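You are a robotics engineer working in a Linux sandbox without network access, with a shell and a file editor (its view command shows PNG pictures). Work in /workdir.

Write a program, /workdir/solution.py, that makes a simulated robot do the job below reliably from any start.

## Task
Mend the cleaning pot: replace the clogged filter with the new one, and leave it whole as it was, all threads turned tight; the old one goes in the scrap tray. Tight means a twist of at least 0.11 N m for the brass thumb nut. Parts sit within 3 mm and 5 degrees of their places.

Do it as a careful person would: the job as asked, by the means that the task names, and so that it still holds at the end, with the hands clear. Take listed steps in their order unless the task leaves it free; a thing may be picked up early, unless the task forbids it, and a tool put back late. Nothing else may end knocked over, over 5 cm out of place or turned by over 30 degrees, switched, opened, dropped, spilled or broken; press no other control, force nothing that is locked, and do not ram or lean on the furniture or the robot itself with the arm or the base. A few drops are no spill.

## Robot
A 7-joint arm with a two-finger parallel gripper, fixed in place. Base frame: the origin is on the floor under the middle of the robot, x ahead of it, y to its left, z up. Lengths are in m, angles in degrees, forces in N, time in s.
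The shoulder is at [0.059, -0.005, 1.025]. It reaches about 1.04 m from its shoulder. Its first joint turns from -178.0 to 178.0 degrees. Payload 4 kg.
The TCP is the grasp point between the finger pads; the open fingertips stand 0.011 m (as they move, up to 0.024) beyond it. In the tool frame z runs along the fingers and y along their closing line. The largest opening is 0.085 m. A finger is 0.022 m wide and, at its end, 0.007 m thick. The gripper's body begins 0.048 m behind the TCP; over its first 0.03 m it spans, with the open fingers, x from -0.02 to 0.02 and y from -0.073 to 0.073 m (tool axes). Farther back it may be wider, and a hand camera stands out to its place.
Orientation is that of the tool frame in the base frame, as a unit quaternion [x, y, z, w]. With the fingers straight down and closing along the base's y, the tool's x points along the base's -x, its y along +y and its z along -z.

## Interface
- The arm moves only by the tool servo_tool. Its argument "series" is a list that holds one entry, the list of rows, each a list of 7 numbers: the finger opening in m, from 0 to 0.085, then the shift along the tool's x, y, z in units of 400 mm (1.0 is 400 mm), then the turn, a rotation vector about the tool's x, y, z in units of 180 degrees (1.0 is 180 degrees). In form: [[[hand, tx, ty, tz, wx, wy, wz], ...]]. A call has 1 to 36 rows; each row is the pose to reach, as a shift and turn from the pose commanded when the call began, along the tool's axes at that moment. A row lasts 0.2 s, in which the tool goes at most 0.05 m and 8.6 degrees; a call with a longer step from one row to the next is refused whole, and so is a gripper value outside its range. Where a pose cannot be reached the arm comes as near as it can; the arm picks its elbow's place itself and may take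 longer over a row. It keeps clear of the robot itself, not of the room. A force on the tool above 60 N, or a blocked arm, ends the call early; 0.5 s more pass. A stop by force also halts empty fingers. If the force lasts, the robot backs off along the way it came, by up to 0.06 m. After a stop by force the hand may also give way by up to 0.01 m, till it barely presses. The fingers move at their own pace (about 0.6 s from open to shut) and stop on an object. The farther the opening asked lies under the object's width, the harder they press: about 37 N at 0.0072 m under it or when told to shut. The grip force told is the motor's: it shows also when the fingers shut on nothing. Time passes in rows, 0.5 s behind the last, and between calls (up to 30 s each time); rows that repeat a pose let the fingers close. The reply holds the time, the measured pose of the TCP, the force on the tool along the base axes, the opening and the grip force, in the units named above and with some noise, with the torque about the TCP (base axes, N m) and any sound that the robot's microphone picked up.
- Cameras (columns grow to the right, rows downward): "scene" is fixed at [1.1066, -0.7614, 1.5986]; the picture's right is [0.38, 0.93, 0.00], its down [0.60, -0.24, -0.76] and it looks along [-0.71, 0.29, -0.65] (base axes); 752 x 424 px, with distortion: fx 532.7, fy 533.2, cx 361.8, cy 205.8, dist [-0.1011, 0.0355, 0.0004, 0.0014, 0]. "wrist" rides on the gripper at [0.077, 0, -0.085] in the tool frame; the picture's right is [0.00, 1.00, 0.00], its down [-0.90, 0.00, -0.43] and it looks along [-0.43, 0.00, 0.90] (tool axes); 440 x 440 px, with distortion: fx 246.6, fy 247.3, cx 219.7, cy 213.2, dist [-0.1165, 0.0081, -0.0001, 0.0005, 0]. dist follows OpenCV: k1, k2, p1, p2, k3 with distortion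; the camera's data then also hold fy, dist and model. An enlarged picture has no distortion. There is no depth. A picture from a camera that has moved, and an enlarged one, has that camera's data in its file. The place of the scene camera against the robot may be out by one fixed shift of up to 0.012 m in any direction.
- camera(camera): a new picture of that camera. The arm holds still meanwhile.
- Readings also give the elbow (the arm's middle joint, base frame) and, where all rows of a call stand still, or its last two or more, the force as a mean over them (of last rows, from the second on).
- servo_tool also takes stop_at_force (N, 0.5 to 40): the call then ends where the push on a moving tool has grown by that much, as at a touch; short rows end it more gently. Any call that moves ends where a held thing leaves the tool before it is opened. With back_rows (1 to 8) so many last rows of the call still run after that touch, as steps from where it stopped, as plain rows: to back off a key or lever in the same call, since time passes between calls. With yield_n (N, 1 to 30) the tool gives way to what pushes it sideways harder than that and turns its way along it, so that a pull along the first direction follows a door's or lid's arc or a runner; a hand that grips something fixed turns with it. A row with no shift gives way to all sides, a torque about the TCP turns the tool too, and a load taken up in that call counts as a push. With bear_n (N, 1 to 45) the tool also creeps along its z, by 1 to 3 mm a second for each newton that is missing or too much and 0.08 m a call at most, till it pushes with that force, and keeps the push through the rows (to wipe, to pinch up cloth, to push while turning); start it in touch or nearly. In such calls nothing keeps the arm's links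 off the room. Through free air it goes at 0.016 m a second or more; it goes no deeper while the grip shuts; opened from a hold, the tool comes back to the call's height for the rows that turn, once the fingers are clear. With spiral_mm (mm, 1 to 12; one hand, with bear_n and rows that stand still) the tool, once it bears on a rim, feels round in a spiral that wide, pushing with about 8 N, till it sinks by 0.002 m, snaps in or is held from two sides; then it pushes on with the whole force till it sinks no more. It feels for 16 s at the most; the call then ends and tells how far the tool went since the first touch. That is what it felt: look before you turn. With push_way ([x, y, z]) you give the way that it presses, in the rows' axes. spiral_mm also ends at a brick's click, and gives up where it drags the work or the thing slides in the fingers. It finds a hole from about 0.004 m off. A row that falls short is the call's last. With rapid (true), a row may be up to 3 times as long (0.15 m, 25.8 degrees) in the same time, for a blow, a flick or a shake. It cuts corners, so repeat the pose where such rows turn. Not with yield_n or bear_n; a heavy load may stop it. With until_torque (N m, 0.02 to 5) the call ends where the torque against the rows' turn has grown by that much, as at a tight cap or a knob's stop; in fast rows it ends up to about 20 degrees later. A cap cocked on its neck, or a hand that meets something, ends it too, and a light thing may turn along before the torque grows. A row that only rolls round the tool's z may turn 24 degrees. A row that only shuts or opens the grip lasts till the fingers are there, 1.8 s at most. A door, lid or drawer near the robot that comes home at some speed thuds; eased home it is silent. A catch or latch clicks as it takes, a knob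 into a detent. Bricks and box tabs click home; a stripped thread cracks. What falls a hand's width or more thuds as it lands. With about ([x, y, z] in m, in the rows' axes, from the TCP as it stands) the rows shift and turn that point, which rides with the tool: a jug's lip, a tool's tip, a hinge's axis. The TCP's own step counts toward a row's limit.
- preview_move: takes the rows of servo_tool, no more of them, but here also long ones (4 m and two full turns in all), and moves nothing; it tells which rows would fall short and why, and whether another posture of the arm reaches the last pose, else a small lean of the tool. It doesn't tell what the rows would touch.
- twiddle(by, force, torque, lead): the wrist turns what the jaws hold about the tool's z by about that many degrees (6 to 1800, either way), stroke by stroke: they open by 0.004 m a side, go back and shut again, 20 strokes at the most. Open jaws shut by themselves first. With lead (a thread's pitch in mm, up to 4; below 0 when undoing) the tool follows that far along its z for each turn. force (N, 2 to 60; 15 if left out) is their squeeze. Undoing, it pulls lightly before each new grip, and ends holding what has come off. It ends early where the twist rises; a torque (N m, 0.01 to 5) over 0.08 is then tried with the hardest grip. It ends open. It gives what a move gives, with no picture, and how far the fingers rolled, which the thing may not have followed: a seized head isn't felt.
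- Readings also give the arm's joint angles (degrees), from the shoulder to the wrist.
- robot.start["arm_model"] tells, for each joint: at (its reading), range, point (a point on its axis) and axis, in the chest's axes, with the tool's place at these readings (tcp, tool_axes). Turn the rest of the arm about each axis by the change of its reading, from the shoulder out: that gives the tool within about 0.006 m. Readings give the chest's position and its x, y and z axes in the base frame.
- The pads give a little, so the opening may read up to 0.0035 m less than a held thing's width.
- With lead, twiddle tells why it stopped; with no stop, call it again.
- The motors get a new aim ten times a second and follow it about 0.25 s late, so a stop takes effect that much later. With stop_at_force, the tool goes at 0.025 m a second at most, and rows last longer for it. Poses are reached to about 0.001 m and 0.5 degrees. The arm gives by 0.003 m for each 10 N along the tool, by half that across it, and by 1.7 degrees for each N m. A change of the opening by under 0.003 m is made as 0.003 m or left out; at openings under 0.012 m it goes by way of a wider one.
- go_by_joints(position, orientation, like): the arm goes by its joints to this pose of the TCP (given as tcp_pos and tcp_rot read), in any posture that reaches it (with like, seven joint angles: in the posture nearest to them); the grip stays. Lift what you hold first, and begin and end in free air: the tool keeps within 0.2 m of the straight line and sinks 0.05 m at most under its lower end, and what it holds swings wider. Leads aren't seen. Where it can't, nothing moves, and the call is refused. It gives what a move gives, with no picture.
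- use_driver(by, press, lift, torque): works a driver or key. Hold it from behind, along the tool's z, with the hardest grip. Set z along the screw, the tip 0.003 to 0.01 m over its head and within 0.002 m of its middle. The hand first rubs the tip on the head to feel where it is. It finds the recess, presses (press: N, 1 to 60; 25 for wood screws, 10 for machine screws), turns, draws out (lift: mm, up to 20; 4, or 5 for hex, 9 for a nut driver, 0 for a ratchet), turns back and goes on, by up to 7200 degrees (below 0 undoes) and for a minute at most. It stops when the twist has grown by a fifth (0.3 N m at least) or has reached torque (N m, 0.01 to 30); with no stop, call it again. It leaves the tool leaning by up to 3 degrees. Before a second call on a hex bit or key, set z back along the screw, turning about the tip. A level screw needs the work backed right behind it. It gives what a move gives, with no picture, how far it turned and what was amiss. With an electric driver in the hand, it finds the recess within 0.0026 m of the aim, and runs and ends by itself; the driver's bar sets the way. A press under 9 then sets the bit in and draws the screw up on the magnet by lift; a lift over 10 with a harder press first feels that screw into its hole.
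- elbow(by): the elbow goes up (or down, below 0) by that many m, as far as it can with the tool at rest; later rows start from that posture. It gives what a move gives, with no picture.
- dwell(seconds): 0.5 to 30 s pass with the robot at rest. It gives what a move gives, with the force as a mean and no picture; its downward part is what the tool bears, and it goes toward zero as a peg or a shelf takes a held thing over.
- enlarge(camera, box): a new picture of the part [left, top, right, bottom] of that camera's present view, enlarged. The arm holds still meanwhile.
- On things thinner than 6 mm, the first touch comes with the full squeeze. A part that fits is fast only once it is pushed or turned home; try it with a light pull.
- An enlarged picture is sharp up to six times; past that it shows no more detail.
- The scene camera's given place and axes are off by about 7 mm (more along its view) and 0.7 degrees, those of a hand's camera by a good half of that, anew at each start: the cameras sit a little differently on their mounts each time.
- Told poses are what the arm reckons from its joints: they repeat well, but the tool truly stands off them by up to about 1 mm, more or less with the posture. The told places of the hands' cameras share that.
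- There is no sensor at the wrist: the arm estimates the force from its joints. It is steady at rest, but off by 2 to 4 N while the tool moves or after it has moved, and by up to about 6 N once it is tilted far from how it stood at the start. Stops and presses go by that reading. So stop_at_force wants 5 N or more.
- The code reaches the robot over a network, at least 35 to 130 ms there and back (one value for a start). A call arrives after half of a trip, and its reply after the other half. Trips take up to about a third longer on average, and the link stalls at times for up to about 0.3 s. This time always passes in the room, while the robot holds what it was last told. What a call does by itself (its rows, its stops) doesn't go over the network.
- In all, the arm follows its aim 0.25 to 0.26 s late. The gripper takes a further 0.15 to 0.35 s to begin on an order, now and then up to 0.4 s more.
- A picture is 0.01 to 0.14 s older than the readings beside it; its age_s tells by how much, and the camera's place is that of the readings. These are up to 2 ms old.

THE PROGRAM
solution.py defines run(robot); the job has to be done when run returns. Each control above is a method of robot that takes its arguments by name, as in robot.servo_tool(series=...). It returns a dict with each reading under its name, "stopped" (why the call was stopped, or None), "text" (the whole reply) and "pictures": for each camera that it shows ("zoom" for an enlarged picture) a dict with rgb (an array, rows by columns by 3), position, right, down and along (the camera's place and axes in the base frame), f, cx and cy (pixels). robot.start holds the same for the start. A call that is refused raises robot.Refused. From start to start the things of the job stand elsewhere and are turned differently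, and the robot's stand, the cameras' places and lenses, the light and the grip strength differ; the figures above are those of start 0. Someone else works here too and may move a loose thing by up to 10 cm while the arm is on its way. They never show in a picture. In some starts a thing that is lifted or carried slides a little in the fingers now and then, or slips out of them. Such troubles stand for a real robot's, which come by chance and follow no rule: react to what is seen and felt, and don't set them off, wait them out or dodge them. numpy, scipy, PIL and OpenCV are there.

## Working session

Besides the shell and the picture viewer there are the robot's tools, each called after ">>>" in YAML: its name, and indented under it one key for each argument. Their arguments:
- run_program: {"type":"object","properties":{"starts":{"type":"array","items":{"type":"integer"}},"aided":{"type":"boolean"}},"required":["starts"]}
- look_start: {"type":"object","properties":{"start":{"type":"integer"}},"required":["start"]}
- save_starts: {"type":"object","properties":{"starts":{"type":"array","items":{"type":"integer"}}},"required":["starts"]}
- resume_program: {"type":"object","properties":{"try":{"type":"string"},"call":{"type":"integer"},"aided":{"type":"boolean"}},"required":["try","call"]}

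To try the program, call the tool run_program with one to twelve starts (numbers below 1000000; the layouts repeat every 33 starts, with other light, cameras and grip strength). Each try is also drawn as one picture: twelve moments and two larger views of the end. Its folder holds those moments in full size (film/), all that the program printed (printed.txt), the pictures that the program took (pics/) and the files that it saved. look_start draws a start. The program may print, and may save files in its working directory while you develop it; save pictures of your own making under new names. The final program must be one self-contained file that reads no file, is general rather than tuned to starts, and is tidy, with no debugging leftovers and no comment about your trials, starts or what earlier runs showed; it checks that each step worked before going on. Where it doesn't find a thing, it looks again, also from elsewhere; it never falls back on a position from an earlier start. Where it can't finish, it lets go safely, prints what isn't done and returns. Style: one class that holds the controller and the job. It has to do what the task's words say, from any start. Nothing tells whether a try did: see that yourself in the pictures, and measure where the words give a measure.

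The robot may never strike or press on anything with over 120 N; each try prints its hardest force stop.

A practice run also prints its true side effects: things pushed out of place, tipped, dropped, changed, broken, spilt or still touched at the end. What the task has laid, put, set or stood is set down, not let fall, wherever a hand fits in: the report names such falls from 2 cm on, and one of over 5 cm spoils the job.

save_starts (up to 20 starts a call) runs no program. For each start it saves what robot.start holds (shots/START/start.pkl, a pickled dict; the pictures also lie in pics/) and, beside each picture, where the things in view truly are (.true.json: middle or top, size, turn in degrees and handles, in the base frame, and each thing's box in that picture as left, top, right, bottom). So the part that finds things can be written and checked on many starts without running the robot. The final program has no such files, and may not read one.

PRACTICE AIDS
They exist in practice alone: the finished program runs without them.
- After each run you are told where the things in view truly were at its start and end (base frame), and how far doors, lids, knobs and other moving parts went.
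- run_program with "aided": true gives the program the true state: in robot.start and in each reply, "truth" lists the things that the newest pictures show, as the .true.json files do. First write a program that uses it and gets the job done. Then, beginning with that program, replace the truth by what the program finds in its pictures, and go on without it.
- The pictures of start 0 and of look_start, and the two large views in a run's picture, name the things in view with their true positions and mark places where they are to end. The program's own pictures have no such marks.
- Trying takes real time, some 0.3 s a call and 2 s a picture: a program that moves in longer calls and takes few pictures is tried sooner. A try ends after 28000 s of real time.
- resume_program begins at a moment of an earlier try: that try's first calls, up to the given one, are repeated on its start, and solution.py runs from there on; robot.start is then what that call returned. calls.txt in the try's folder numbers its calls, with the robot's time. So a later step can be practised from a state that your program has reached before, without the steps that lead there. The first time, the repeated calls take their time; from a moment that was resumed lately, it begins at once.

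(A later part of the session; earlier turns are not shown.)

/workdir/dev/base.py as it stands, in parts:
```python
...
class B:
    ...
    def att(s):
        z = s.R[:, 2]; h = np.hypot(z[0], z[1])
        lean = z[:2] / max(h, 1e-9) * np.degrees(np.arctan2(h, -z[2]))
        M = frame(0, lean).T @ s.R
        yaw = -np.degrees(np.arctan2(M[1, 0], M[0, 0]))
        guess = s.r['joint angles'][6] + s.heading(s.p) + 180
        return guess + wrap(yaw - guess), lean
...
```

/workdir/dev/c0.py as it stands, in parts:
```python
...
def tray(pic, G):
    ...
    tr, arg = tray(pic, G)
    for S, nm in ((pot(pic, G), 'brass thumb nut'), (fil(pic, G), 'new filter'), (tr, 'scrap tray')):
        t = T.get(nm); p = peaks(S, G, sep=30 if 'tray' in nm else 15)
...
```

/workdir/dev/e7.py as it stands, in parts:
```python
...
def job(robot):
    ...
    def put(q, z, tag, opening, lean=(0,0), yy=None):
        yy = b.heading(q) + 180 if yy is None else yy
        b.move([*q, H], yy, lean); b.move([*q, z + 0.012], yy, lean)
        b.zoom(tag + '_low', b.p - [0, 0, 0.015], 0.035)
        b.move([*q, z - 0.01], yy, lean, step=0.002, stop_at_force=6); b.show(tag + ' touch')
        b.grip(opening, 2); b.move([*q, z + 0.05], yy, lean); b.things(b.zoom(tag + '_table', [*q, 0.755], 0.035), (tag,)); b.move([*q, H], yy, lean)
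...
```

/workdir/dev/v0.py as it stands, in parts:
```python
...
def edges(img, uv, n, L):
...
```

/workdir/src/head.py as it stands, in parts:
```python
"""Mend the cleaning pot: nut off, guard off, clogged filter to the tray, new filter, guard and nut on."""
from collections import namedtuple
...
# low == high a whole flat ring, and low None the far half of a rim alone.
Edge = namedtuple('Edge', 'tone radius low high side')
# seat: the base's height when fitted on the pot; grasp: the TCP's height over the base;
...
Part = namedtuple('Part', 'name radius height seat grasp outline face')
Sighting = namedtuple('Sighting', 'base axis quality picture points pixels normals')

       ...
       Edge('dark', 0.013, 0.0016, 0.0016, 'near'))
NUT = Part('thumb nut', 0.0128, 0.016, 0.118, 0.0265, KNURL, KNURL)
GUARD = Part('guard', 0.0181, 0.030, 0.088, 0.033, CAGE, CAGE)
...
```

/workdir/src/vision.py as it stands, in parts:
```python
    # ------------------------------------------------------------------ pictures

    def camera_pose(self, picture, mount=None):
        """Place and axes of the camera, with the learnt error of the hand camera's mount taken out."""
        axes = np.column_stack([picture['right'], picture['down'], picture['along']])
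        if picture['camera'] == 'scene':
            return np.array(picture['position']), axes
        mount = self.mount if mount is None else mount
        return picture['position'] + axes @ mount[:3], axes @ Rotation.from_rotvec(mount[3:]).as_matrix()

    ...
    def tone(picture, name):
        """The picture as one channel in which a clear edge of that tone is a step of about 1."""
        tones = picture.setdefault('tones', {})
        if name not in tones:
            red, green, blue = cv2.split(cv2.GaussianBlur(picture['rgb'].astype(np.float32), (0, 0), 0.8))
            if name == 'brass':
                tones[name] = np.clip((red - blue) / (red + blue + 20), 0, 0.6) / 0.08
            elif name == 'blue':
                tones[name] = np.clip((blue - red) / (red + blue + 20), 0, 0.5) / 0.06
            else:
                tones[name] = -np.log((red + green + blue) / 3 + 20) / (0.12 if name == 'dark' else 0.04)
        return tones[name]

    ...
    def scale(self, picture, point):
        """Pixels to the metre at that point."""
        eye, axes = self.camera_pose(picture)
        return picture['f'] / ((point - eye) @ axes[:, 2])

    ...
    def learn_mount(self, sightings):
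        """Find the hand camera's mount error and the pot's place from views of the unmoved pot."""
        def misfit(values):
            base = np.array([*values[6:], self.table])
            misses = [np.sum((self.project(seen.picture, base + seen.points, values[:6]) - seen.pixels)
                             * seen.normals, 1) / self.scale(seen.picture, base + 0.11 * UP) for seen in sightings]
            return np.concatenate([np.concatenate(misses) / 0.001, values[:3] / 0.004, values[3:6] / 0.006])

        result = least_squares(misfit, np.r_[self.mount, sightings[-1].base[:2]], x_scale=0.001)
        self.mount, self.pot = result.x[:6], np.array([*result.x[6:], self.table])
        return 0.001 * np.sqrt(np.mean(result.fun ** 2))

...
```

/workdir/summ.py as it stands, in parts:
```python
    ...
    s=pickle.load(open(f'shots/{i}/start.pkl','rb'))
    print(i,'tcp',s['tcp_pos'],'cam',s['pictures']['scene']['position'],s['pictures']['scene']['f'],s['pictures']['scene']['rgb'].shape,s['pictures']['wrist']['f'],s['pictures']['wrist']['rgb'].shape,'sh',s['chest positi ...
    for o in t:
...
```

View /workdir/pics/s.png

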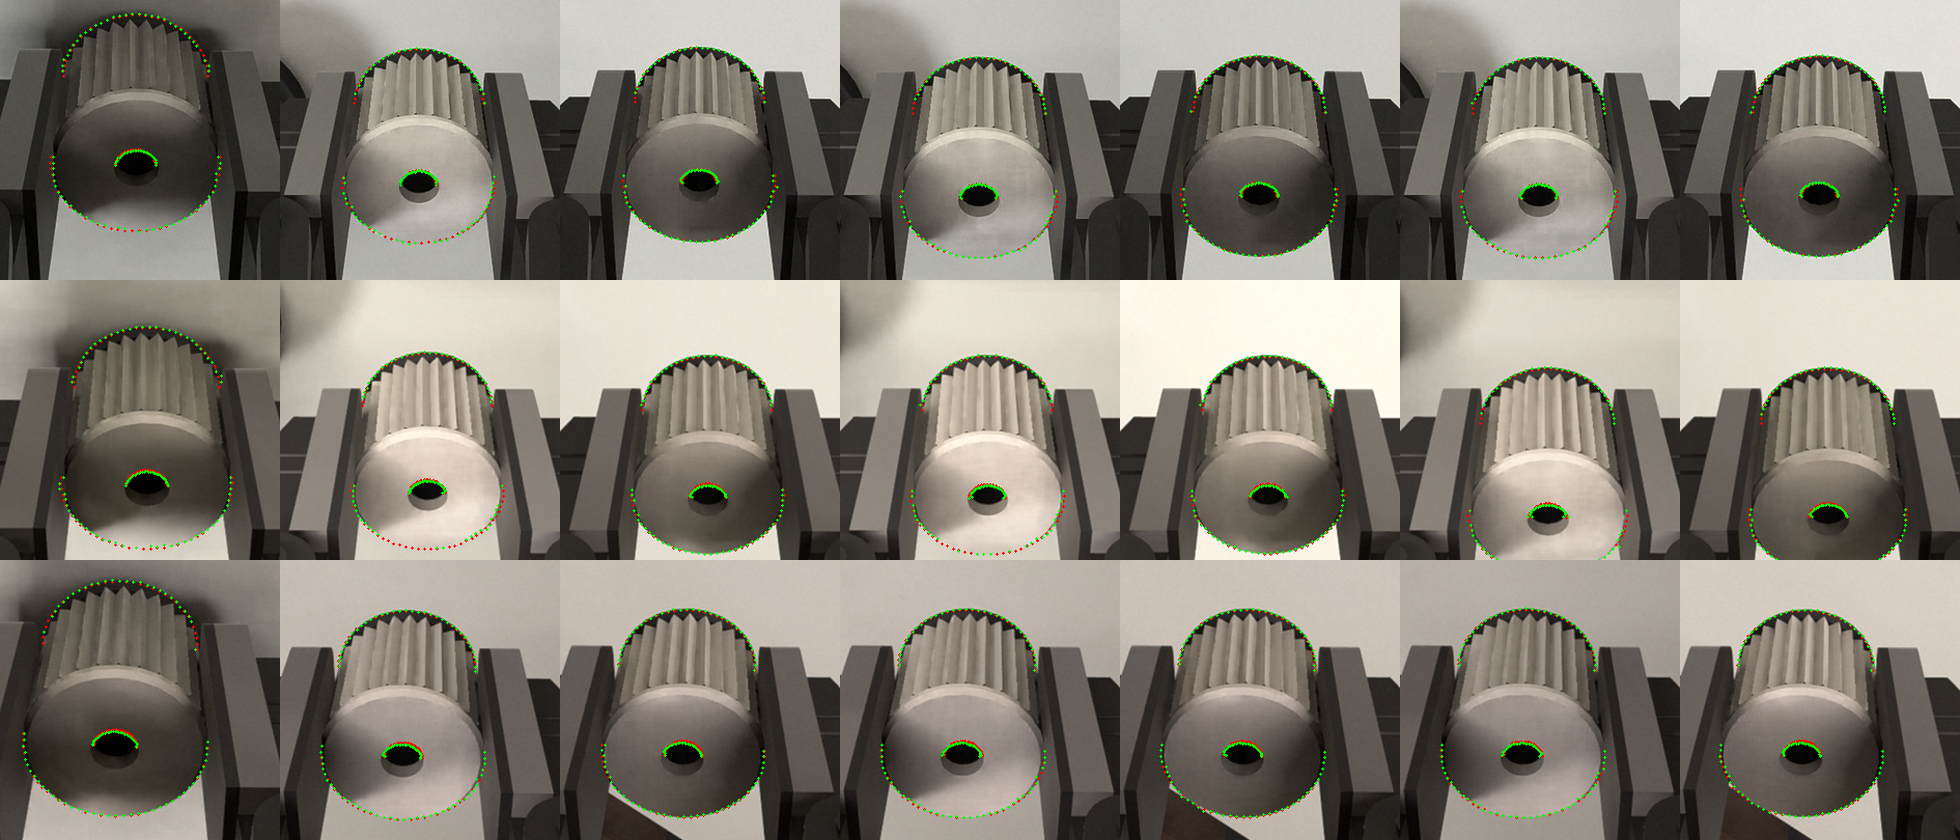

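```bash
cd /workdir && cat > src/main.py <<'E'
"""Mend the cleaning pot: nut and guard off, clogged filter to the scrap tray, new filter, guard and nut on."""
from collections import namedtuple

import cv2
import numpy as np
from scipy.optimize import least_squares
from scipy.spatial.transform import Rotation

# A round edge, in m along a thing's axis from its base. With low < high it is the outline of a solid
# cylinder; with low == high a flat ring, of which side names the half that is used, seen from the camera.
Edge = namedtuple('Edge', 'tone radius low high side')
# seat: the base's height over the table on the pot; waist: the height at which the pads take it;
# outline: all that tells how it lies, its body first; face: the edges that place it best when upright.
Part = namedtuple('Part', 'name radius height seat waist outline face')
Sighting = namedtuple('Sighting', 'base axis quality evidence picture points pixels normals')
Hold = namedtuple('Hold', 'part base axis')

LID = Edge('dark', 0.04086, 0.0836, 0.0836, 'far')
KNURL = Edge('brass', 0.0126, 0.0043, 0.016, 'all')
CAGE = Edge('blue', 0.0179, 0.0006, 0.0298, 'all')
CAP_RIM = Edge('any', 0.0129, 0.026, 0.026, 'far')
CAP_HOLE = Edge('dark', 0.00305, 0.026, 0.026, 'near')
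FILTER_FACE = (CAP_RIM, CAP_HOLE, Edge('dark', 0.013, 0.0016, 0.0016, 'near'))
NUT = Part('thumb nut', 0.0126, 0.016, 0.118, 0.0075,
           (KNURL, Edge('brass', 0.0075, 0.0, 0.0043, 'all'), Edge('dark', 0.003, 0.0, 0.0, 'near')), (KNURL,))
GUARD = Part('guard', 0.0179, 0.03, 0.088, 0.016,
             (CAGE, Edge('dark', 0.0033, 0.03, 0.03, 'all'), Edge('dark', 0.016, 0.0, 0.0, 'near')), (CAGE,))
NEW = Part('new filter', 0.013, 0.026, 0.088, 0.013,
           (Edge('any', 0.0128, 0.002, 0.026, 'all'), Edge('dark', 0.013, 0.0, 0.002, 'all'), CAP_HOLE), FILTER_FACE)
OLD = Part('clogged filter', 0.013, 0.026, 0.088, 0.013, (Edge('dark', 0.0129, 0.0, 0.026, 'all'),), FILTER_FACE)

UP = np.array([0.0, 0.0, 1.0])
TABLE_HEIGHT = 0.74          # first guess; a touch on the nut corrects it
STUD_TOP = 0.127
THREAD_PITCH = 1.0           # mm
TIGHT = 0.2                  # N m: well over the 0.11 asked, and under what turns the pot on the table
TRAY_HALF = (0.054, 0.039)
TRAY_FLOOR = 0.004
CRUISE = 0.195               # the TCP's height over the table at which a held part clears the pot
FINGERTIP = 0.0238           # beyond the TCP, with the fingers shut
BITE = 0.019                 # a part's waist lies this far beyond the TCP
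FOREARM, HAND_LENGTH = 0.729, 0.3095     # shoulder to wrist at most, and wrist to TCP
PITCH_RANGE = (-35.0, 50.0)  # about the closing line, above 0 with the hand camera raised
CELL = 0.002
ATTEMPTS = 8


class PotMender:
    """Finds the things with the cameras, moves the arm and does the job."""

    def __init__(self, robot):
        self.robot = robot
        self.state = robot.start
        self.opening = min(robot.start['opening'], 0.085)
        joints = np.array(robot.start['arm_model']['point'])
        self.shoulder = robot.start['chest position'] + np.array([*joints[0, :2], joints[1, 2]])
        self.lenses = {name: dict(picture, camera=name) for name, picture in robot.start['pictures'].items()}
        wrist = self.lenses['wrist']
        self.eye = {key: np.array(wrist[key]) @ self.axes for key in ('right', 'down', 'along')}
        self.eye['position'] = (wrist['position'] - self.position) @ self.axes
        self.mount = np.zeros(6)
        self.table = TABLE_HEIGHT
        self.pot = self.tray = self.held = None
        self.tray_turn = 0.0
        self.fitted = [OLD, GUARD, NUT]
        self.places = {}

    # ------------------------------------------------------------------ the job

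    def mend(self):
        steps = [('measure the pot', self.study_pot),
                 ('find the scrap tray', self.find_tray),
                 ('find the new filter', lambda: self.find(NEW)),
                 ('take the thumb nut off', lambda: self.put_aside(NUT)),
                 ('take the guard off', lambda: self.put_aside(GUARD)),
                 ('put the clogged filter in the scrap tray', self.scrap_filter),
                 ('fit the new filter', lambda: self.fit_on(NEW)),
                 ('fit the guard', lambda: self.fit_on(GUARD)),
                 ('screw the thumb nut tight', self.screw_nut)]
        for index, (name, step) in enumerate(steps):
            if not self.persist(name, step):
                self.persist('let go', self.withdraw)
                print('Not done: ' + '; '.join(name for name, _ in steps[index:]) + '.')
                return
        self.persist('clear the hand', self.withdraw)
        print('The pot is mended and the clogged filter lies in the scrap tray.')

    def persist(self, name, step):
        """Every step begins by looking how things stand, so after a setback it is simply begun again."""
        for _ in range(ATTEMPTS):
            try:
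                step()
                return True
            except (RuntimeError, self.robot.Refused) as setback:
                print(f'Setback ({name}): {setback}')
        return False

    def study_pot(self):
        """Learn the hand camera's error from views round the pot, and the table's height from a touch."""
        self.mount, self.table = np.zeros(6), TABLE_HEIGHT
        self.find_pot()
        views = [self.view_pot(CRUISE, turn) for turn in (110, -110, 0)]
        self.learn_mount(views)
        top = self.pot + (NUT.seat + NUT.height + FINGERTIP) * UP
        self.move(top + 0.02 * UP, self.frame(top), opening=0.0)
        touched = self.move(top - 0.01 * UP, step=0.002, force=6)
        self.table += self.position[2] - top[2]
        self.move(self.position + 0.015 * UP)
        if not touched:
            raise RuntimeError('the nut was not under the fingers')
        self.set_fingers(self.gape(NUT))
        self.learn_mount(views)
        views += [self.view_pot(NUT.seat + NUT.waist + BITE + 0.002, turn) for turn in (0, 110)]
        self.learn_mount(views)

    def view_pot(self, height, turn):
        position = self.pot + height * UP
        if self.move(position, self.frame(position, turn), force=10 if self.position[2] > position[2] + 0.01 else None):
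            raise RuntimeError('the hand met something over the pot')
        picture = self.look(self.pot + 0.105 * UP, 0.06)
        seen = self.fit(picture, self.stack(), self.pot, reach=0.025, lift=0.015)
        if seen.quality < 0.6:
            raise RuntimeError('the pot is no longer where it was')
        return seen

    def put_aside(self, part):
        self.take(part)
        self.park()

    def scrap_filter(self):
        self.take(OLD)
        self.find_tray()
        if not self.set_down([self.tray + TRAY_FLOOR * UP]):
            raise RuntimeError('the hand does not fit into the tray')
        self.find(OLD)
        if np.any(np.abs((self.places[OLD] - self.tray) @ self.tray_axes()) > TRAY_HALF):
            raise RuntimeError('the clogged filter is not in the tray')

    def fit_on(self, part):
        if part not in self.fitted or self.on_stud(part) is None:
            self.take_upright(part, 20)
            self.thread_on()
            self.release()
            self.fitted.append(part)
        seen = self.on_stud(part)
        if seen is None or abs(seen.base[2] - self.table - part.seat) > 0.002:
            if seen is not None:
                self.take(part)
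            raise RuntimeError(f'the {part.name} is not on its seat')

    def screw_nut(self):
        if NUT not in self.fitted or self.on_stud(NUT) is None:
            self.take_upright(NUT, 2)
            self.thread_on()
            self.held = None
            self.fitted.append(NUT)
            self.twiddle(360, torque=TIGHT)
        stops = 0
        for _ in range(10):
            gap = self.centre_on_nut() - NUT.seat
            if stops == 2:
                if gap < 0.001:
                    return
                self.take(NUT)
                raise RuntimeError('the nut bound before it reached the guard')
            stops += 'twist' in self.twiddle(20 if stops else 720, torque=TIGHT)
        raise RuntimeError('the nut does not come tight')

    def withdraw(self):
        """Set down what is still held and lift the hand clear."""
        if self.held:
            self.park()
        self.rise()
        position = self.position + 0.08 * UP
        self.move(position, self.frame(position))

    # ------------------------------------------------------------------ the nut on its thread

    def twiddle(self, by, **limits):
        self.state = self.robot.twiddle(by=by, lead=float(np.sign(by) * THREAD_PITCH), **limits)
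        self.opening = min(self.state['opening'], 0.085)
        return self.state['stopped'] or ''

    def centre_on_nut(self):
        """Bring the open fingers round the nut on the stud, and tell how high its base is."""
        for _ in range(3):
            seen = self.on_stud(NUT)
            if seen is None:
                raise RuntimeError('the nut is not on the stud')
            target = seen.base + (NUT.waist + BITE) * UP
            around = np.linalg.norm(target - self.position) < 0.008
            axes = self.frame(target, np.clip(self.attitude(self.position, self.axes)[0], -150, 150))
            if not around:
                self.approach(target, axes, self.gape(NUT))
            self.set_fingers(self.gape(NUT))
            self.settle(target, axes)
            if around:
                return seen.base[2] - self.table
        raise RuntimeError('the pot does not stay in place')

    def unscrew(self):
        squeeze, height = 15, -1.0
        for _ in range(8):
            before, height = height, self.centre_on_nut()
            if height < before + 0.0005:
                squeeze = 35
            if 'come off' in self.twiddle(-720, force=squeeze):
                self.set_fingers(0.0)
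                self.take_note(NUT, self.position - (NUT.waist + BITE) * UP, UP)
                return
        raise RuntimeError('the nut does not come off')

    # ------------------------------------------------------------------ handling parts

    @staticmethod
    def gape(part):
        return 2 * part.radius + 0.014

    def take(self, part):
        """Get the part into the hand from wherever it is, and lift it."""
        if self.held is None:
            seen = self.find(part)
            if part is NUT and part in self.fitted:
                self.unscrew()
            else:
                self.grasp(part, seen)
        if part in self.fitted:
            self.fitted.remove(part)
            self.move(self.position + (self.table + STUD_TOP + 0.005 - self.held_pose()[0][2]) * UP, step=0.01)
        self.rise()

    def take_upright(self, part, slant):
        """Hold the part within slant degrees of the tool's axis, standing it up on the table as needed."""
        for _ in range(6):
            self.take(part)
            if -self.held.axis[2] > np.cos(np.radians(slant)):
                return
            self.park()
        raise RuntimeError(f'the {part.name} will not stand upright')

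    def grasp(self, part, seen):
        position, axes = self.plan_grasp(part, seen)
        self.approach(position, axes, self.gape(part))
        picture = self.look(seen.base + part.waist * seen.axis, 0.05 if part in self.fitted else 0.035)
        if part in self.fitted:
            check = self.fit(picture, self.stack(), self.pot)
            shift = check.base - self.pot
        else:
            check = self.fit(picture, part.face if seen.axis[2] > 0.99 else part.outline, seen.base, seen.axis, 0.008)
            shift = check.base - seen.base
        if check.quality < 0.4 or np.linalg.norm(shift) > 0.005:
            raise RuntimeError(f'the {part.name} is no longer where it was')
        self.settle(position + shift, axes)
        self.set_fingers(0.0)
        width = part.height if abs(axes[:, 1] @ seen.axis) > 0.7 else 2 * part.radius
        if abs(self.state['opening'] - width) > 0.005:
            self.set_fingers(self.gape(part))
            raise RuntimeError(f'the fingers did not close on the {part.name}')
        self.take_note(part, seen.base + shift, seen.axis)

    def take_note(self, part, base, axis):
        self.held = Hold(part, (base - self.position) @ self.axes, axis @ self.axes)

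    def held_pose(self):
        return self.position + self.axes @ self.held.base, self.axes @ self.held.axis

    def check_hold(self, picture, touching=None):
        """See where the part now sits in the fingers; touching is its base's height where that is known."""
        part, (base, axis) = self.held.part, self.held_pose()
        shape = part.face if axis[2] > 0.9 else part.outline
        if touching is None:
            seen = self.fit(picture, shape, base, axis, reach=0.004, lift=0.012)
        else:
            seen = self.fit(picture, shape, np.array([*base[:2], touching]), axis, reach=0.004)
        if seen.quality > 0.5:
            self.take_note(part, seen.base, axis)
        return seen.quality > 0.5

    def held_pitch(self):
        """The tool's pitch at which the held part stands upright."""
        return np.degrees(np.arctan2(self.held.axis[0], -self.held.axis[2]))

    def thread_on(self):
        """Lower the held part over the stud until it rests on the pot, or the nut on the thread's start."""
        part = self.held.part
        entry = STUD_TOP - (part.height - 0.002 if part is GUARD else 0.0)
        inside = STUD_TOP - 0.002 if part is NUT else part.seat + 0.008
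        for attempt in range(4):
            axes = self.frame(self.pot, pitch=0.0 if part is NUT else self.held_pitch())
            self.hover_with_part(axes)
            for _ in range(2):
                self.move(self.place_for(self.pot + (STUD_TOP + 0.004) * UP, axes), axes, step=0.02)
                if part is GUARD and self.move(self.place_for(self.pot + (entry + 0.004) * UP, axes), force=8):
                    break
                self.settle(self.place_for(self.pot + (entry + 0.002) * UP, axes), axes)
                self.move(self.place_for(self.pot + (part.seat - 0.012) * UP, axes), step=0.002, force=6)
                if self.held_pose()[0][2] > self.table + inside and attempt > 0:
                    self.send([[0.0] * 6] * 5, bear_n=6, spiral_mm=3, push_way=list(map(float, -UP @ axes)))
                picture = self.look(self.pot + 0.115 * UP, 0.055)
                self.check_hold(picture)
                height = self.held_pose()[0][2] - self.table
                if height < inside:
                    return
                if abs(height - entry) < 0.002:
                    self.check_hold(picture, touching=self.table + entry)
                self.track_pot(picture)
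                self.move(self.position + (STUD_TOP + 0.004 - height) * UP, step=0.01)
        self.park()
        raise RuntimeError(f'the {part.name} does not go over the stud')

    def hover_with_part(self, axes):
        """Hold the part beside the stud, where one picture shows both it and the pot's lid."""
        for _ in range(2):
            back = self.frame(self.pot)[:, 0] * 0.035
            position = self.place_for(self.pot - back + (STUD_TOP + 0.018) * UP, axes)
            self.travel(position, axes)
            self.move(position, axes)
            picture = self.look(self.pot - back / 2 + 0.125 * UP, 0.06)
            if self.track_pot(picture):
                if self.check_hold(picture):
                    return
                part = self.held.part
                self.park()
                raise RuntimeError(f'the {part.name} has turned in the fingers')
            self.find_pot()
        raise RuntimeError('the pot does not stay in place')

    def place_for(self, base, axes):
        """Where the TCP must be for the held part's base to be there."""
        return base - axes @ self.held.base

    def park(self):
        """Set the held part down on a bare piece of the table."""
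        self.rise()
        for camera in ('scene', 'wrist'):
            spots = self.parking_spots(self.snap(camera))
            if self.set_down(spots, check_bare=True):
                return
        raise RuntimeError('there is no free place on the table')

    def set_down(self, spots, check_bare=False):
        """Put the held part on the first of these spots that has room for the hand."""
        part = self.held.part
        for spot in spots:
            axes = self.plan_set_down(spot)
            if axes is None:
                continue
            self.travel(self.rest_position(spot, axes), axes)
            if check_bare:
                cells = self.grid(spot, 0.15)
                near = np.linalg.norm(cells - spot[:2], axis=-1) < 0.025
                picture = self.snap('wrist')
                visible = self.plan(picture, self.unhidden(picture), cells, 0.0)[0][near] > 0.5
                if np.mean(visible & ~self.bare(picture, cells)[near]) > 0.1:
                    continue
            self.check_hold(self.look(self.position + BITE * self.axes[:, 2], 0.04))
            position = self.rest_position(spot, axes)
            self.approach(position + 0.015 * UP, axes)
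            self.move(position - 0.02 * UP, step=0.002, force=6)
            if self.position[2] > position[2] + 0.01:
                raise RuntimeError('the part met something above the table')
            self.places[part] = spot
            self.release()
            return True
        return False

    def rest_position(self, spot, axes):
        """Where the TCP is when the held part rests with its middle over the spot."""
        part, axis = self.held.part, axes @ self.held.axis
        return self.place_for(self.resting_base(part, spot, axis), axes)

    @staticmethod
    def resting_base(part, spot, axis):
        slope = np.sqrt(max(0.0, 1 - axis[2] ** 2))
        depth = max(edge.radius * slope - height * axis[2] for edge in part.outline for height in edge[2:4])
        return spot + depth * UP - axis * [1, 1, 0] * part.height / 2

    def release(self):
        part, self.held = self.held.part, None
        self.set_fingers(self.gape(part))
        self.move(self.position + 0.03 * UP, step=0.015)

    # ------------------------------------------------------------------ choosing poses

    def plan_grasp(self, part, seen):
        """The reachable grasp with most room that leaves the part nearest to being stood upright."""
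        waist = seen.base + (part.waist if seen.axis[2] > 0.9 else part.height * 0.55) * seen.axis
        if part in self.fitted:
            return waist + BITE * UP, self.frame(waist)
        across = np.cross(UP, seen.axis) if abs(seen.axis[2]) < 0.99 else self.frame(waist)[:, 1]
        across = across - seen.axis * (across @ seen.axis)
        across /= np.linalg.norm(across)
        grips = []
        for line in Rotation.from_rotvec(np.outer(np.arange(0, 360, 15), seen.axis), degrees=True).apply(across):
            for pitch in np.arange(-180, 180, 5):
                left = abs(pitch - np.clip(pitch, *PITCH_RANGE))
                cost = 0 if part is OLD else left + (20 + abs(pitch) if pitch and seen.axis[2] > 0.99 else 0)
                grips.append((cost, line, Rotation.from_rotvec(line * pitch, degrees=True).apply(-seen.axis)))
        if abs(seen.axis[2]) < 0.2:
            grips += [(0 if part is OLD else 100, sign * seen.axis, along) for sign in (1, -1) for along in
                      Rotation.from_rotvec(np.outer(np.arange(0, 360, 5), seen.axis), degrees=True).apply(across)]
        floor = self.places[part][2] + 0.0015
        hand, obstacles, options = self.hand(self.gape(part)), self.obstacles(waist, part), []
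        for cost, line, along in grips:
            lean = np.degrees(np.arccos(np.clip(-along[2], -1, 1)))
            if lean > 51:
                continue
            axes = np.column_stack([np.cross(line, along), line, along])
            position = waist - BITE * along
            sunk = max(0.0, floor - (position + hand @ axes.T)[:, 2].min())
            position = position + sunk * UP
            turn = abs(self.attitude(position, axes)[0])
            if sunk < 0.007 and turn <= 136 and self.reaches(position + 0.02 * UP, axes):
                room = self.room(position + hand @ axes.T, obstacles)
                cost += 0.2 * lean + 0.05 * turn + 4000 * sunk + 100 * abs(line[2]) - 8000 * min(room, 0.008)
                options.append((cost, position, axes))
        if not options:
            raise RuntimeError(f'the {part.name} lies out of reach')
        return min(options, key=lambda option: option[0])[1:]

    def plan_set_down(self, spot):
        """Tool axes that stand the held part up on the spot, or lay it so that the next grasp can."""
        part, upright = self.held.part, self.held_pitch()
        pitch = np.clip(upright, *PITCH_RANGE)
        if abs(self.held.axis[1]) > 0.7:
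            pitch = 0.0
        elif abs(upright - pitch) > 25 or part is OLD:
            rests = upright + 90.0 * np.arange(-3, 4)
            if part is not OLD:
                rests = upright + np.array([-270, -90, 90, 270])
            pitch = np.clip(min(rests, key=lambda rest: abs(rest - 7)), *PITCH_RANGE)
        hand, obstacles, options = self.hand(self.gape(part)), self.obstacles(spot, part), []
        for turn in (0, 45, -45, 90, -90):
            axes = self.frame(spot, turn, pitch)
            position = self.rest_position(spot, axes)
            room = self.room(position + hand @ axes.T, obstacles)
            if self.reaches(position + 0.02 * UP, axes) and room > 0.003:
                outward = abs(axes @ self.held.axis @ self.frame(spot)[:, 0])
                options.append((0.1 * abs(turn) + 30 * outward - 1000 * min(room, 0.01), axes))
        return min(options, key=lambda option: option[0])[1] if options else None

    def hand(self, opening):
        """Points on the hand and on its camera's line of sight, in the tool's axes."""
        inner = opening / 2
        layers = [(FINGERTIP, -0.011, 0.011, inner, inner + 0.007), (0.008, -0.011, 0.011, inner, inner + 0.01),
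                  (-0.012, -0.014, 0.014, inner, inner + 0.024), (-0.03, -0.02, 0.02, inner, inner + 0.032),
                  (-0.048, -0.02, 0.02, 0.0, inner + 0.035), (-0.075, -0.035, 0.035, 0.0, 0.06),
                  (-0.076, 0.05, 0.098, 0.0, 0.022), (-0.09, -0.065, 0.106, 0.0, 0.03),
                  (-0.13, -0.065, 0.09, 0.0, 0.045), (-0.18, -0.085, 0.085, 0.0, 0.06)]
        points = [(x, side * y, z) for z, left, right, near, far in layers for x in np.linspace(left, right, 7)
                  for y in np.linspace(near, far, 3) for side in (1, -1)]
        return np.vstack([points, np.linspace(self.eye['position'], [0.0, 0.0, BITE], 9)[1:7]])

    def obstacles(self, place, part):
        """What stands round a part at that place, as upright cylinders (x, y, radius, top)."""
        pot = [(0.02 if self.fitted else 0.004, 0.136)]
        if place[2] < self.table + LID.high:
            pot += [(0.047, 0.088), (0.055, 0.11)]
        posts = [(*self.pot[:2], radius, top) for radius, top in pot]
        posts += [(*spot[:2], 0.02, 0.036) for other, spot in self.places.items()
                  if other is not part and other not in self.fitted]
        if self.tray is not None:
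            posts += [(*point[:2], 0.004, 0.018) for point in self.tray_rim()]
        return np.array(posts) + [0, 0, 0, self.table]

    @staticmethod
    def room(points, obstacles):
        beside = np.linalg.norm(points[:, None, :2] - obstacles[:, :2], axis=2) - obstacles[:, 2]
        return np.maximum(beside, points[:, 2:] - obstacles[:, 3]).min()

    def tray_axes(self):
        return Rotation.from_euler('z', self.tray_turn, degrees=True).as_matrix()[:, :2]

    def tray_rim(self):
        corners = np.array([(1, 1), (-1, 1), (-1, -1), (1, -1), (1, 1)]) * TRAY_HALF
        rim = np.vstack([np.linspace(start, end, 12) for start, end in zip(corners, corners[1:])])
        return self.tray + rim @ self.tray_axes().T

    def parking_spots(self, picture):
        """Bare places in easy reach, the best first: near the pot and well away from everything."""
        cells = self.grid(self.pot, 0.4)
        free = cv2.distanceTransform(self.bare(picture, cells).astype(np.uint8), cv2.DIST_L2, 5) * CELL
        away = np.linalg.norm(cells - self.pot[:2], axis=-1)
        out = np.linalg.norm(cells - self.shoulder[:2], axis=-1)
        usable = (free > 0.04) & (away > 0.14) & (out > 0.4) & (out < 0.67)
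        for part, place in self.places.items():
            if part not in self.fitted and part is not self.held.part:
                usable &= np.linalg.norm(cells - place[:2], axis=-1) > 0.075
        score = usable * (1 - away + 1.2 * np.minimum(free, 0.1))
        return [self.on_table(cells[index]) for index in self.peaks(score, 0.1, 8, 0.04)]

    # ------------------------------------------------------------------ finding things

    def search(self, name, near, leads, spots, confirm):
        """Try the leads, then all that further pictures suggest, until a close look confirms one."""
        for place in leads:
            found = confirm(place)
            if found is not None:
                return found
        for picture in self.survey(near):
            for place in spots(picture):
                found = confirm(place)
                if found is not None:
                    return found
        raise RuntimeError(f'the {name} is nowhere to be seen')

    def survey(self, near):
        """Wide pictures of both cameras, with the hand at one place after another."""
        yield self.snap('scene')
        if near is None:
            near, height = self.position, self.position[2]
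        else:
            height = self.table + 0.28
        outward, aside = self.frame(near)[:, :2].T
        for out, across, turn in ((-0.05, 0, 0), (0, 0.15, 90), (0, -0.15, -90), (-0.18, 0, 0), (0.1, 0, 0)):
            position = np.array([*(near + out * outward + across * aside)[:2], height])
            span = np.linalg.norm((position - self.shoulder)[:2])
            position[:2] = self.shoulder[:2] + (position - self.shoulder)[:2] * np.clip(span, 0.35, 0.78) / span
            self.travel(position, self.frame(position, turn))
            yield self.snap('wrist')
            yield self.snap('scene')

    def find_pot(self):
        def confirm(place):
            position = place + CRUISE * UP - 0.02 * self.frame(place)[:, 0]
            self.travel(position, self.frame(position))
            seen = self.fit(self.look(place + 0.1 * UP, 0.085), self.stack(), place, reach=0.04, lift=0.005)
            return self.on_table(seen.base) if seen.quality > 0.5 else None

        self.pot = self.search('pot', self.pot, [] if self.pot is None else [self.pot], self.pot_spots, confirm)

    def track_pot(self, picture):
        """Correct the pot's place from a close picture; tell whether it was seen there."""
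        seen = self.fit(picture, self.stack(with_nut=False), self.pot)
        if seen.quality > 0.35:
            self.pot = seen.base
        return seen.quality > 0.35

    def on_stud(self, part):
        """The part as it sits on the stud, or None if it isn't there."""
        if np.linalg.norm((self.position - self.pot)[:2]) > 0.03:
            self.find_pot()
        if part not in self.fitted:
            self.fitted.append(part)
        picture = self.look(self.pot + 0.11 * UP, 0.055)
        if not self.track_pot(picture):
            self.find_pot()
            picture = self.look(self.pot + 0.11 * UP, 0.055)
            self.track_pot(picture)
        shape = part.face if part in (NUT, GUARD) else (CAP_RIM._replace(side='all'),)
        seen = self.fit(picture, shape, self.pot + (part.seat + 0.003) * UP, reach=0.0003, lift=0.009)
        if seen.quality > 0.55:
            return seen
        self.fitted.remove(part)
        self.places[part] = self.pot
        return None

    def find_tray(self):
        def confirm(place):
            position = place + (CRUISE + 0.02) * UP - 0.07 * self.frame(place)[:, 0]
            self.travel(position, self.frame(position))
            cells = self.grid(place, 0.15)
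            score, turns = self.tray_score(self.look(place, 0.11), cells)
            for index in self.peaks(score * (np.linalg.norm(cells - place[:2], axis=-1) < 0.045), 0.55, 1, 0.05):
                self.tray_turn = turns[index]
                return self.on_table(cells[index])
            return None

        def spots(picture):
            cells = self.grid(self.pot, 0.5)
            score = self.tray_score(picture, cells)[0] * self.blur(self.bare(picture, cells), 0.075, 0.1) ** 0.5
            return [self.on_table(cells[index]) for index in self.peaks(score * self.in_range(cells), 0.45, 2, 0.06)]

        known = self.tray is not None
        self.tray = self.search('scrap tray', self.tray if known else self.pot, [self.tray] * known, spots, confirm)

    def find(self, part):
        """See how the part lies, on the stud or anywhere else."""
        def confirm(lead):
            place, reach = lead
            away = (place - self.pot) * [1, 1, 0]
            outward = self.frame(place)[:, 0]
            away = away / np.linalg.norm(away) if 0.02 < np.linalg.norm(away) < 0.12 else outward
            position = np.array([*(place + 0.06 * away - self.eye['position'][0] * outward)[:2], self.table + CRUISE])
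            self.travel(position, self.frame(position))
            seen = self.recognise(self.look(place + part.radius * UP, reach + 0.025), part, place, reach)
            if seen is not None:
                self.places[part] = np.array([*(seen.base + seen.axis * part.height / 2)[:2], place[2]])
            return seen

        def spots(picture):
            leads = []
            for place in self.part_spots(picture, part, near):
                seen = self.recognise(self.look(place, 0.04, picture['camera']), part, place, 0.015, wait=False)
                if seen is not None:
                    leads.append((self.on_table(seen.base + seen.axis * part.height / 2), 0.03))
            if picture['camera'] == 'wrist' and not leads and ledges:
                leads += [ledges.pop() for _ in range(len(ledges))]
            return leads

        near = self.places.get(part, self.pot)
        if part in self.fitted or (part in self.places and np.linalg.norm((near - self.pot)[:2]) < 0.045):
            seen = self.on_stud(part)
            if seen is not None:
                return seen
        ledges = [(self.tray + TRAY_FLOOR * UP, 0.045), (self.pot + (LID.high + 0.002) * UP, 0.035)]
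        return self.search(part.name, near, [(near, 0.03)] * (part in self.places), spots, confirm)

    def on_table(self, point):
        return np.array([*point[:2], self.table])

    def in_range(self, cells):
        out = np.linalg.norm(cells - self.shoulder[:2], axis=-1)
        return (out > 0.25) & (out < 0.98)

    # ------------------------------------------------------------------ rough places from wide pictures

    @staticmethod
    def grid(centre, half, cell=CELL):
        ticks = np.arange(-round(half / cell), round(half / cell) + 1) * cell
        return np.stack(np.meshgrid(centre[0] + ticks, centre[1] + ticks), -1)

    def plan(self, picture, image, cells, height):
        """The image as a map of the plane at that height over the table, and where the picture covers it."""
        pixels = self.project(picture, np.dstack([cells, np.full(cells.shape[:2], self.table + height)]))
        return self.sample(image, pixels), ((pixels >= 0) & (pixels < image.shape[::-1])).all(-1)

    def blur(self, values, inner, outer):
        """The mean of a map over a ring round each cell."""
        radius = np.linalg.norm(self.grid([0, 0], outer + CELL), axis=-1)
        ring = ((radius >= inner) & (radius <= outer)).astype(np.float32)
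        return np.maximum(cv2.filter2D(values.astype(np.float32), -1, ring / ring.sum()), values.min())

    @staticmethod
    def slopes(values):
        smooth = cv2.GaussianBlur(values, (0, 0), 1.0)
        return np.dstack([cv2.Sobel(smooth, -1, 1, 0), cv2.Sobel(smooth, -1, 0, 1)]) / 8

    def directions(self, values, full):
        """A map's slopes, cut to length 1 where they are steeper than full."""
        slopes = self.slopes(values)
        return slopes / np.maximum(np.linalg.norm(slopes, axis=-1, keepdims=True), full)

    @staticmethod
    def peaks(score, least, count, apart):
        score, found, span = score.copy(), [], round(apart / CELL)
        while len(found) < count and score.max() > least:
            row, column = np.unravel_index(score.argmax(), score.shape)
            found.append((row, column))
            score[max(row - span, 0):row + span + 1, max(column - span, 0):column + span + 1] = least
        return found

    def unhidden(self, picture, things=()):
        """1 where the picture shows neither the hand nor any of the things, each given by points round it."""
        mask = np.ones(picture['rgb'].shape[:2], np.float32)
        if picture['camera'] == 'wrist':
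            hand = self.hand(self.state['opening'] + 0.004)
            hand = hand[(hand[:, 2] > -0.07) & (np.abs(hand[:, 0]) < 0.021)]
            pieces = [hand[hand[:, 1] > 0.001], hand[hand[:, 1] < -0.001], hand[hand[:, 2] < -0.04]]
            if self.held:
                pieces.append(self.post(np.array([0, 0, -0.005]), 0.022, 0.045))
            things = [*things, *(self.position + piece @ self.axes.T for piece in pieces)]
        for points in things:
            hull = cv2.convexHull(np.clip(self.project(picture, points), -2000, 2000).astype(np.int32))
            cv2.fillConvexPoly(mask, hull, 0)
        return cv2.erode(mask, np.ones((7, 7)))

    @staticmethod
    def post(foot, radius, height):
        angles = np.radians(np.arange(0, 360, 20))
        return foot + np.array([(radius * np.cos(a), radius * np.sin(a), z) for a in angles for z in (0, height)])

    def bare(self, picture, cells):
        """Where the picture shows bare table: the smooth, light stretch round the map's middle."""
        dark, covered = self.plan(picture, self.tone(picture, 'dark'), cells, 0.0)
        smooth = covered & (np.linalg.norm(self.slopes(dark), axis=-1) < 0.25)
        middle = np.linalg.norm(cells - cells.mean((0, 1)), axis=-1) < 0.2
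        if not (smooth & middle).any():
            return smooth & middle
        smooth &= dark < np.percentile(dark[smooth & middle], 25) + 5.5
        labels = cv2.connectedComponents(smooth.astype(np.uint8), connectivity=4)[1]
        return labels == np.bincount(labels[smooth & middle]).argmax()

    def pot_spots(self, picture):
        """Dark round lids over a round foot, with the guard's blue above them while that is on."""
        eye, axes = self.camera_pose(picture)
        first = self.pot is None
        cells = self.grid(eye + axes[:, 2] * (self.table - eye[2]) / axes[2, 2] if first else self.pot,
                          0.6 if first else 0.25)
        score = 0
        for radius, height in ((0.047, 0.006), (LID.radius, LID.high)):
            dark, covered = self.plan(picture, self.tone(picture, 'dark'), cells, height)
            offsets = self.grid([0, 0], radius + 2 * CELL)
            distance = np.linalg.norm(offsets, axis=-1, keepdims=True)
            ring = np.maximum(1 - np.abs(distance - radius) / CELL, 0)
            inward = (-offsets / np.maximum(distance, CELL) * ring / ring.sum()).astype(np.float32)
            rising = self.directions(dark, 0.5)
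            score = score + sum(cv2.filter2D(rising[..., k], -1, inward[..., k]) for k in (0, 1))
        score *= np.clip((self.blur(dark, 0.024, 0.036) - self.blur(dark, 0.06, 0.09)) / 4, 0, 1)
        if GUARD in self.fitted:
            blue = self.plan(picture, self.tone(picture, 'blue'), cells, GUARD.seat + 0.012)[0]
            score *= np.clip(self.blur(blue, 0.0, 0.018) - self.blur(blue, 0.05, 0.07), 0, 1)
        score *= covered & self.in_range(cells)
        return [self.on_table(cells[index]) for index in self.peaks(score, 0.6, 2, 0.04)]

    def tray_score(self, picture, cells):
        """How well the tray's rim fits round each cell, and at what turn."""
        dark, covered = self.plan(picture, self.tone(picture, 'dark'), cells, 0.017)
        x, y = np.moveaxis(self.directions(dark, 0.33), -1, 0)
        offsets, scores, turns = self.grid([0, 0], 0.08), [], np.arange(0, 180, 5)
        for turn in np.radians(turns):
            cos, sin = np.cos(turn), np.sin(turn)
            along, across = np.abs(offsets @ [cos, sin]), np.abs(offsets @ [-sin, cos])
            ends = np.exp(-((along - TRAY_HALF[0]) / CELL) ** 2) * (across < TRAY_HALF[1] - 0.007)
            sides = np.exp(-((across - TRAY_HALF[1]) / CELL) ** 2) * (along < TRAY_HALF[0] - 0.007)
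            lengthwise = (x * x - y * y) * np.cos(2 * turn) + 2 * x * y * np.sin(2 * turn)
            scores.append(cv2.filter2D(lengthwise.astype(np.float32), -1, (ends / ends.sum() - sides / sides.sum()) / 2))
        return np.max(scores, 0) * covered, turns[np.argmax(scores, 0)]

    def part_spots(self, picture, part, near):
        """Small things of the part's tone on the table, the likeliest first."""
        cells = self.grid(near, 0.5)
        things = [self.post(self.pot, 0.052, 0.09), self.post(self.pot + 0.09 * UP, 0.03, 0.045),
                  np.vstack([self.tray_rim(), self.tray_rim() + 0.018 * UP])]
        things += [self.post(place, 0.016, 0.03) for other, place in self.places.items()
                   if other is not part and other not in self.fitted]
        clear, covered = self.plan(picture, self.unhidden(picture, things), cells, 0.012)
        tone = part.outline[0].tone
        values = self.plan(picture, self.tone(picture, 'dark' if tone == 'any' else tone), cells, 0.012)[0]
        bare = self.bare(picture, cells)
        if tone == 'any':
            values = np.linalg.norm(self.directions(values, 0.6), axis=-1)
        elif bare.any():
            values = np.clip((values - np.median(values[bare])) / 5, 0, 1)
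        values = values * clear * covered
        score = self.blur(values, 0.0, 0.014) - self.blur(values, 0.026, 0.04)
        score *= np.clip(2 * self.blur(bare, 0.026, 0.05), 0, 1) * self.in_range(cells)
        score *= 1 - np.linalg.norm(cells - near[:2], axis=-1)
        return [self.on_table(cells[index]) for index in self.peaks(score, 0.1, 3, 0.03)]

    # ------------------------------------------------------------------ exact places from close pictures

    def stack(self, with_nut=True):
        """The edges of the pot's lid, and of the guard and nut while they are on it."""
        parts = [part for part in (GUARD, NUT)[:1 + with_nut] if part in self.fitted]
        return (LID, *(edge._replace(low=edge.low + part.seat, high=edge.high + part.seat)
                       for part in parts for edge in part.face))

    def recognise(self, picture, part, spot, reach, wait=True):
        """How the part lies on the surface within reach of the spot, or None if it isn't there."""
        if picture is None:
            return None
        guesses = []
        for tilt, count in ((0, 1), (45, 12), (90, 18), (180, 1)):
            for heading in np.arange(count) * 360 / count:
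                axis = Rotation.from_euler('yz', [tilt, heading], degrees=True).apply(UP)
                base = self.resting_base(part, spot, axis)
                guesses.append((*self.sweep(picture, part.outline, base, axis, reach), axis))
        guesses = guesses[:1] + guesses[-1:] + sorted(guesses[1:-1], key=lambda guess: -guess[0])[:5]
        fits = [self.fit(picture, part.outline, base, axis, 0.002, 0.002, 15 if abs(axis[2]) < 0.9 else 0)
                for _, base, axis in guesses]
        seen = max(fits, key=lambda fit: fit.evidence + 8 * (abs(fit.axis[2]) > 0.99) + 4 * (abs(fit.axis[2]) < 0.15))
        if seen.quality < 0.6:
            return None
        if seen.axis[2] > 0.99 and part is not OLD:
            return self.fit(picture, part.face, np.array([*seen.base[:2], spot[2]]), reach=0.003)
        return seen

    def contour(self, picture, shape, base, axis):
        """Tones, points (from the base) and outward picture normals of the shape's visible edges."""
        view = self.camera_pose(picture)[0] - base
        rise = view @ axis
        distance = np.linalg.norm(view - rise * axis)
        ahead = (view - rise * axis) / distance
        aside = np.cross(axis, ahead)
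        circle = np.radians(np.arange(-177.5, 180, 5.0))
        rows = []
        for tone, radius, low, high, side in shape:
            graze = np.arccos(min(radius / distance, 1.0))
            near = np.abs(circle) < graze
            if low == high:
                arcs = [(circle[{'near': np.abs(circle) < np.pi / 2, 'far': ~near, 'all': near | True}[side]], high)]
            else:
                arcs = [(circle[near != (rise > high)], high), (circle[near != (rise < low)], low)]
                flank = np.arange(low + 0.001, high, 0.0015) if distance > 2 * radius else []
                rows += [(tone, radius, angle, height, 1) for angle in (-graze, graze) for height in flank]
            rows += [(tone, radius, angle, height, 0) for angles, height in arcs for angle in angles]
        tones, radii, angles, heights, straight = map(np.array, zip(*rows))
        out = np.outer(np.cos(angles), ahead) + np.outer(np.sin(angles), aside)
        along = np.where(straight[:, None], axis, np.cross(axis, out))
        points = radii[:, None] * out + np.outer(heights, axis)
        sight = (view - points) / np.linalg.norm(view - points, axis=1, keepdims=True)
        probes = points[:, None] + sight[:, None] * np.arange(0.001, 0.04, 0.0015)[:, None]
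        level = probes @ axis
        off_axis = np.linalg.norm(probes - level[..., None] * axis, axis=-1)
        visible = np.ones(len(points), bool)
        for edge in shape:
            visible &= ~((off_axis < edge.radius - 0.0005) & (level > edge.low + 0.0005)
                         & (level < edge.high - 0.0005)).any(1)
        pixels = self.project(picture, base + points)
        normals = (self.project(picture, base + points + 1e-4 * along) - pixels)[:, ::-1] * [1, -1]
        normals /= np.linalg.norm(normals, axis=1, keepdims=True) + 1e-12
        middles = np.outer(np.where(straight, heights, self.middle_heights(shape, tones, radii)), axis)
        outward = np.sum(normals * (pixels - self.project(picture, base + middles)), 1)
        return tones[visible], points[visible], (normals * np.sign(outward)[:, None])[visible]

    @staticmethod
    def middle_heights(shape, tones, radii):
        middles = {(edge.tone, edge.radius): (edge.low + edge.high) / 2 for edge in shape}
        return np.array([middles[key] for key in zip(tones, radii)])

    def steps(self, picture, tones, pixels, across):
        """How far each point's tone falls from pixels - across to pixels + across."""
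        fall = np.zeros(pixels.shape[:2])
        for name in set(tones):
            rows, image = tones == name, self.tone(picture, name)
            step = (self.sample(image, pixels[rows] - across[rows, None])
                    - self.sample(image, pixels[rows] + across[rows, None]))
            fall[rows] = np.abs(step) if name == 'any' else step
        return fall

    def sweep(self, picture, shape, base, axis, reach, lift=0.0):
        """The best match of the shape within reach of base, as (score, base)."""
        tones, points, normals = self.contour(picture, shape, base, axis)
        cell = max(0.0008, reach / 18)
        level = self.grid([0, 0], reach, cell).reshape(-1, 2) @ np.eye(2, 3)
        rises = np.arange(-lift, lift, cell) if lift > 2 * reach else [0.0]
        shifts = np.vstack([level + rise * UP for rise in rises])
        pixels = self.project(picture, base + points[:, None] + shifts)
        across = normals * max(1.0, 0.7 * cell * self.scale(picture, base + points.mean(0)))
        fall = self.steps(picture, tones, pixels, across)
        skew = np.abs(self.steps(picture, tones, pixels, across[:, ::-1] * [1, -1]))
        score = np.mean(fall / (np.abs(fall) + 2 * skew + 1), axis=0)
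        return score.max(), base + shifts[score.argmax()]

    def fit(self, picture, shape, guess, axis=UP, reach=0.012, lift=0.0, tilt=0.0):
        """Lay the shape on the picture's edges; reach, lift (m) and tilt (degrees) say how unsure the guess is."""
        if picture is None:
            raise RuntimeError('the place to be looked at is out of view')
        base = self.sweep(picture, shape, guess, axis, reach, lift)[1]
        spread = np.array([reach, reach, lift] + [np.radians(tilt)] * 3)
        total = np.r_[base - guess, 0, 0, 0] / np.maximum(spread, 1e-9)
        for window in (0.002, 0.002, 0.0015, 0.001, 0.0008, 0.0006, 0.0006):
            tones, points, normals = self.contour(picture, shape, base, axis)
            scale = self.scale(picture, base + points.mean(0))
            pixels = self.project(picture, base + points)
            offsets = np.linspace(-1.5, 1.5, 41) * window * scale
            fall = self.steps(picture, tones, pixels[:, None] + normals[:, None] * offsets[:, None], normals * 1.5)
            crest = (fall[:, 1:-1] >= fall[:, :-2]) & (fall[:, 1:-1] > fall[:, 2:])
            rank = crest * np.sqrt(np.maximum(fall[:, 1:-1], 0)) * np.exp(-(offsets[1:-1] / window / scale) ** 2)
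            best = rank.argmax(1) + 1
            found = (rank.max(1) > 0) & (fall[np.arange(len(best)), best] > 0.7)
            miss = offsets[best] / scale
            weight = found / (1 + (2.5 * miss / window) ** 2) / 0.0005 ** 2
            moves = [unit + 0 * points for unit in np.eye(3)] + [np.cross(unit, points) for unit in np.eye(3)]
            slope = np.column_stack([np.sum((self.project(picture, base + points + 1e-4 * move) - pixels) * normals, 1)
                                     for move in moves]) / (1e-4 * scale) * spread
            change = np.linalg.solve(slope.T * weight @ slope + np.eye(6), slope.T @ (weight * miss) - total)
            total += change
            base = base + (change * spread)[:3]
            axis = Rotation.from_rotvec((change * spread)[3:]).apply(axis)
        good = found & (np.abs(miss) < 0.0005)
        return Sighting(base, axis, good.mean(), np.sum(good - 0.6), picture, points[good],
                        (pixels + normals * offsets[best, None])[good], normals[good])

    def learn_mount(self, views):
        """Find the hand camera's mount error and the pot's place from views of the unmoved pot."""
        def misfit(values):
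            base = self.on_table(values[6:])
            misses = [np.sum((self.project(seen.picture, base + seen.points, values[:6]) - seen.pixels)
                             * seen.normals, 1) / self.scale(seen.picture, base + 0.11 * UP) for seen in views]
            return np.concatenate([np.concatenate(misses) / 0.001, values[:3] / 0.005, values[3:6] / 0.006])

        result = least_squares(misfit, np.r_[self.mount, self.pot[:2]], x_scale=0.001)
        if np.sqrt(np.mean(result.fun ** 2)) > 0.4:
            raise RuntimeError('the views of the pot do not agree')
        self.mount, self.pot = result.x[:6], self.on_table(result.x[6:])

    # ------------------------------------------------------------------ cameras

    def snap(self, camera):
        return dict(self.robot.camera(camera=camera)['pictures'][camera], camera=camera)

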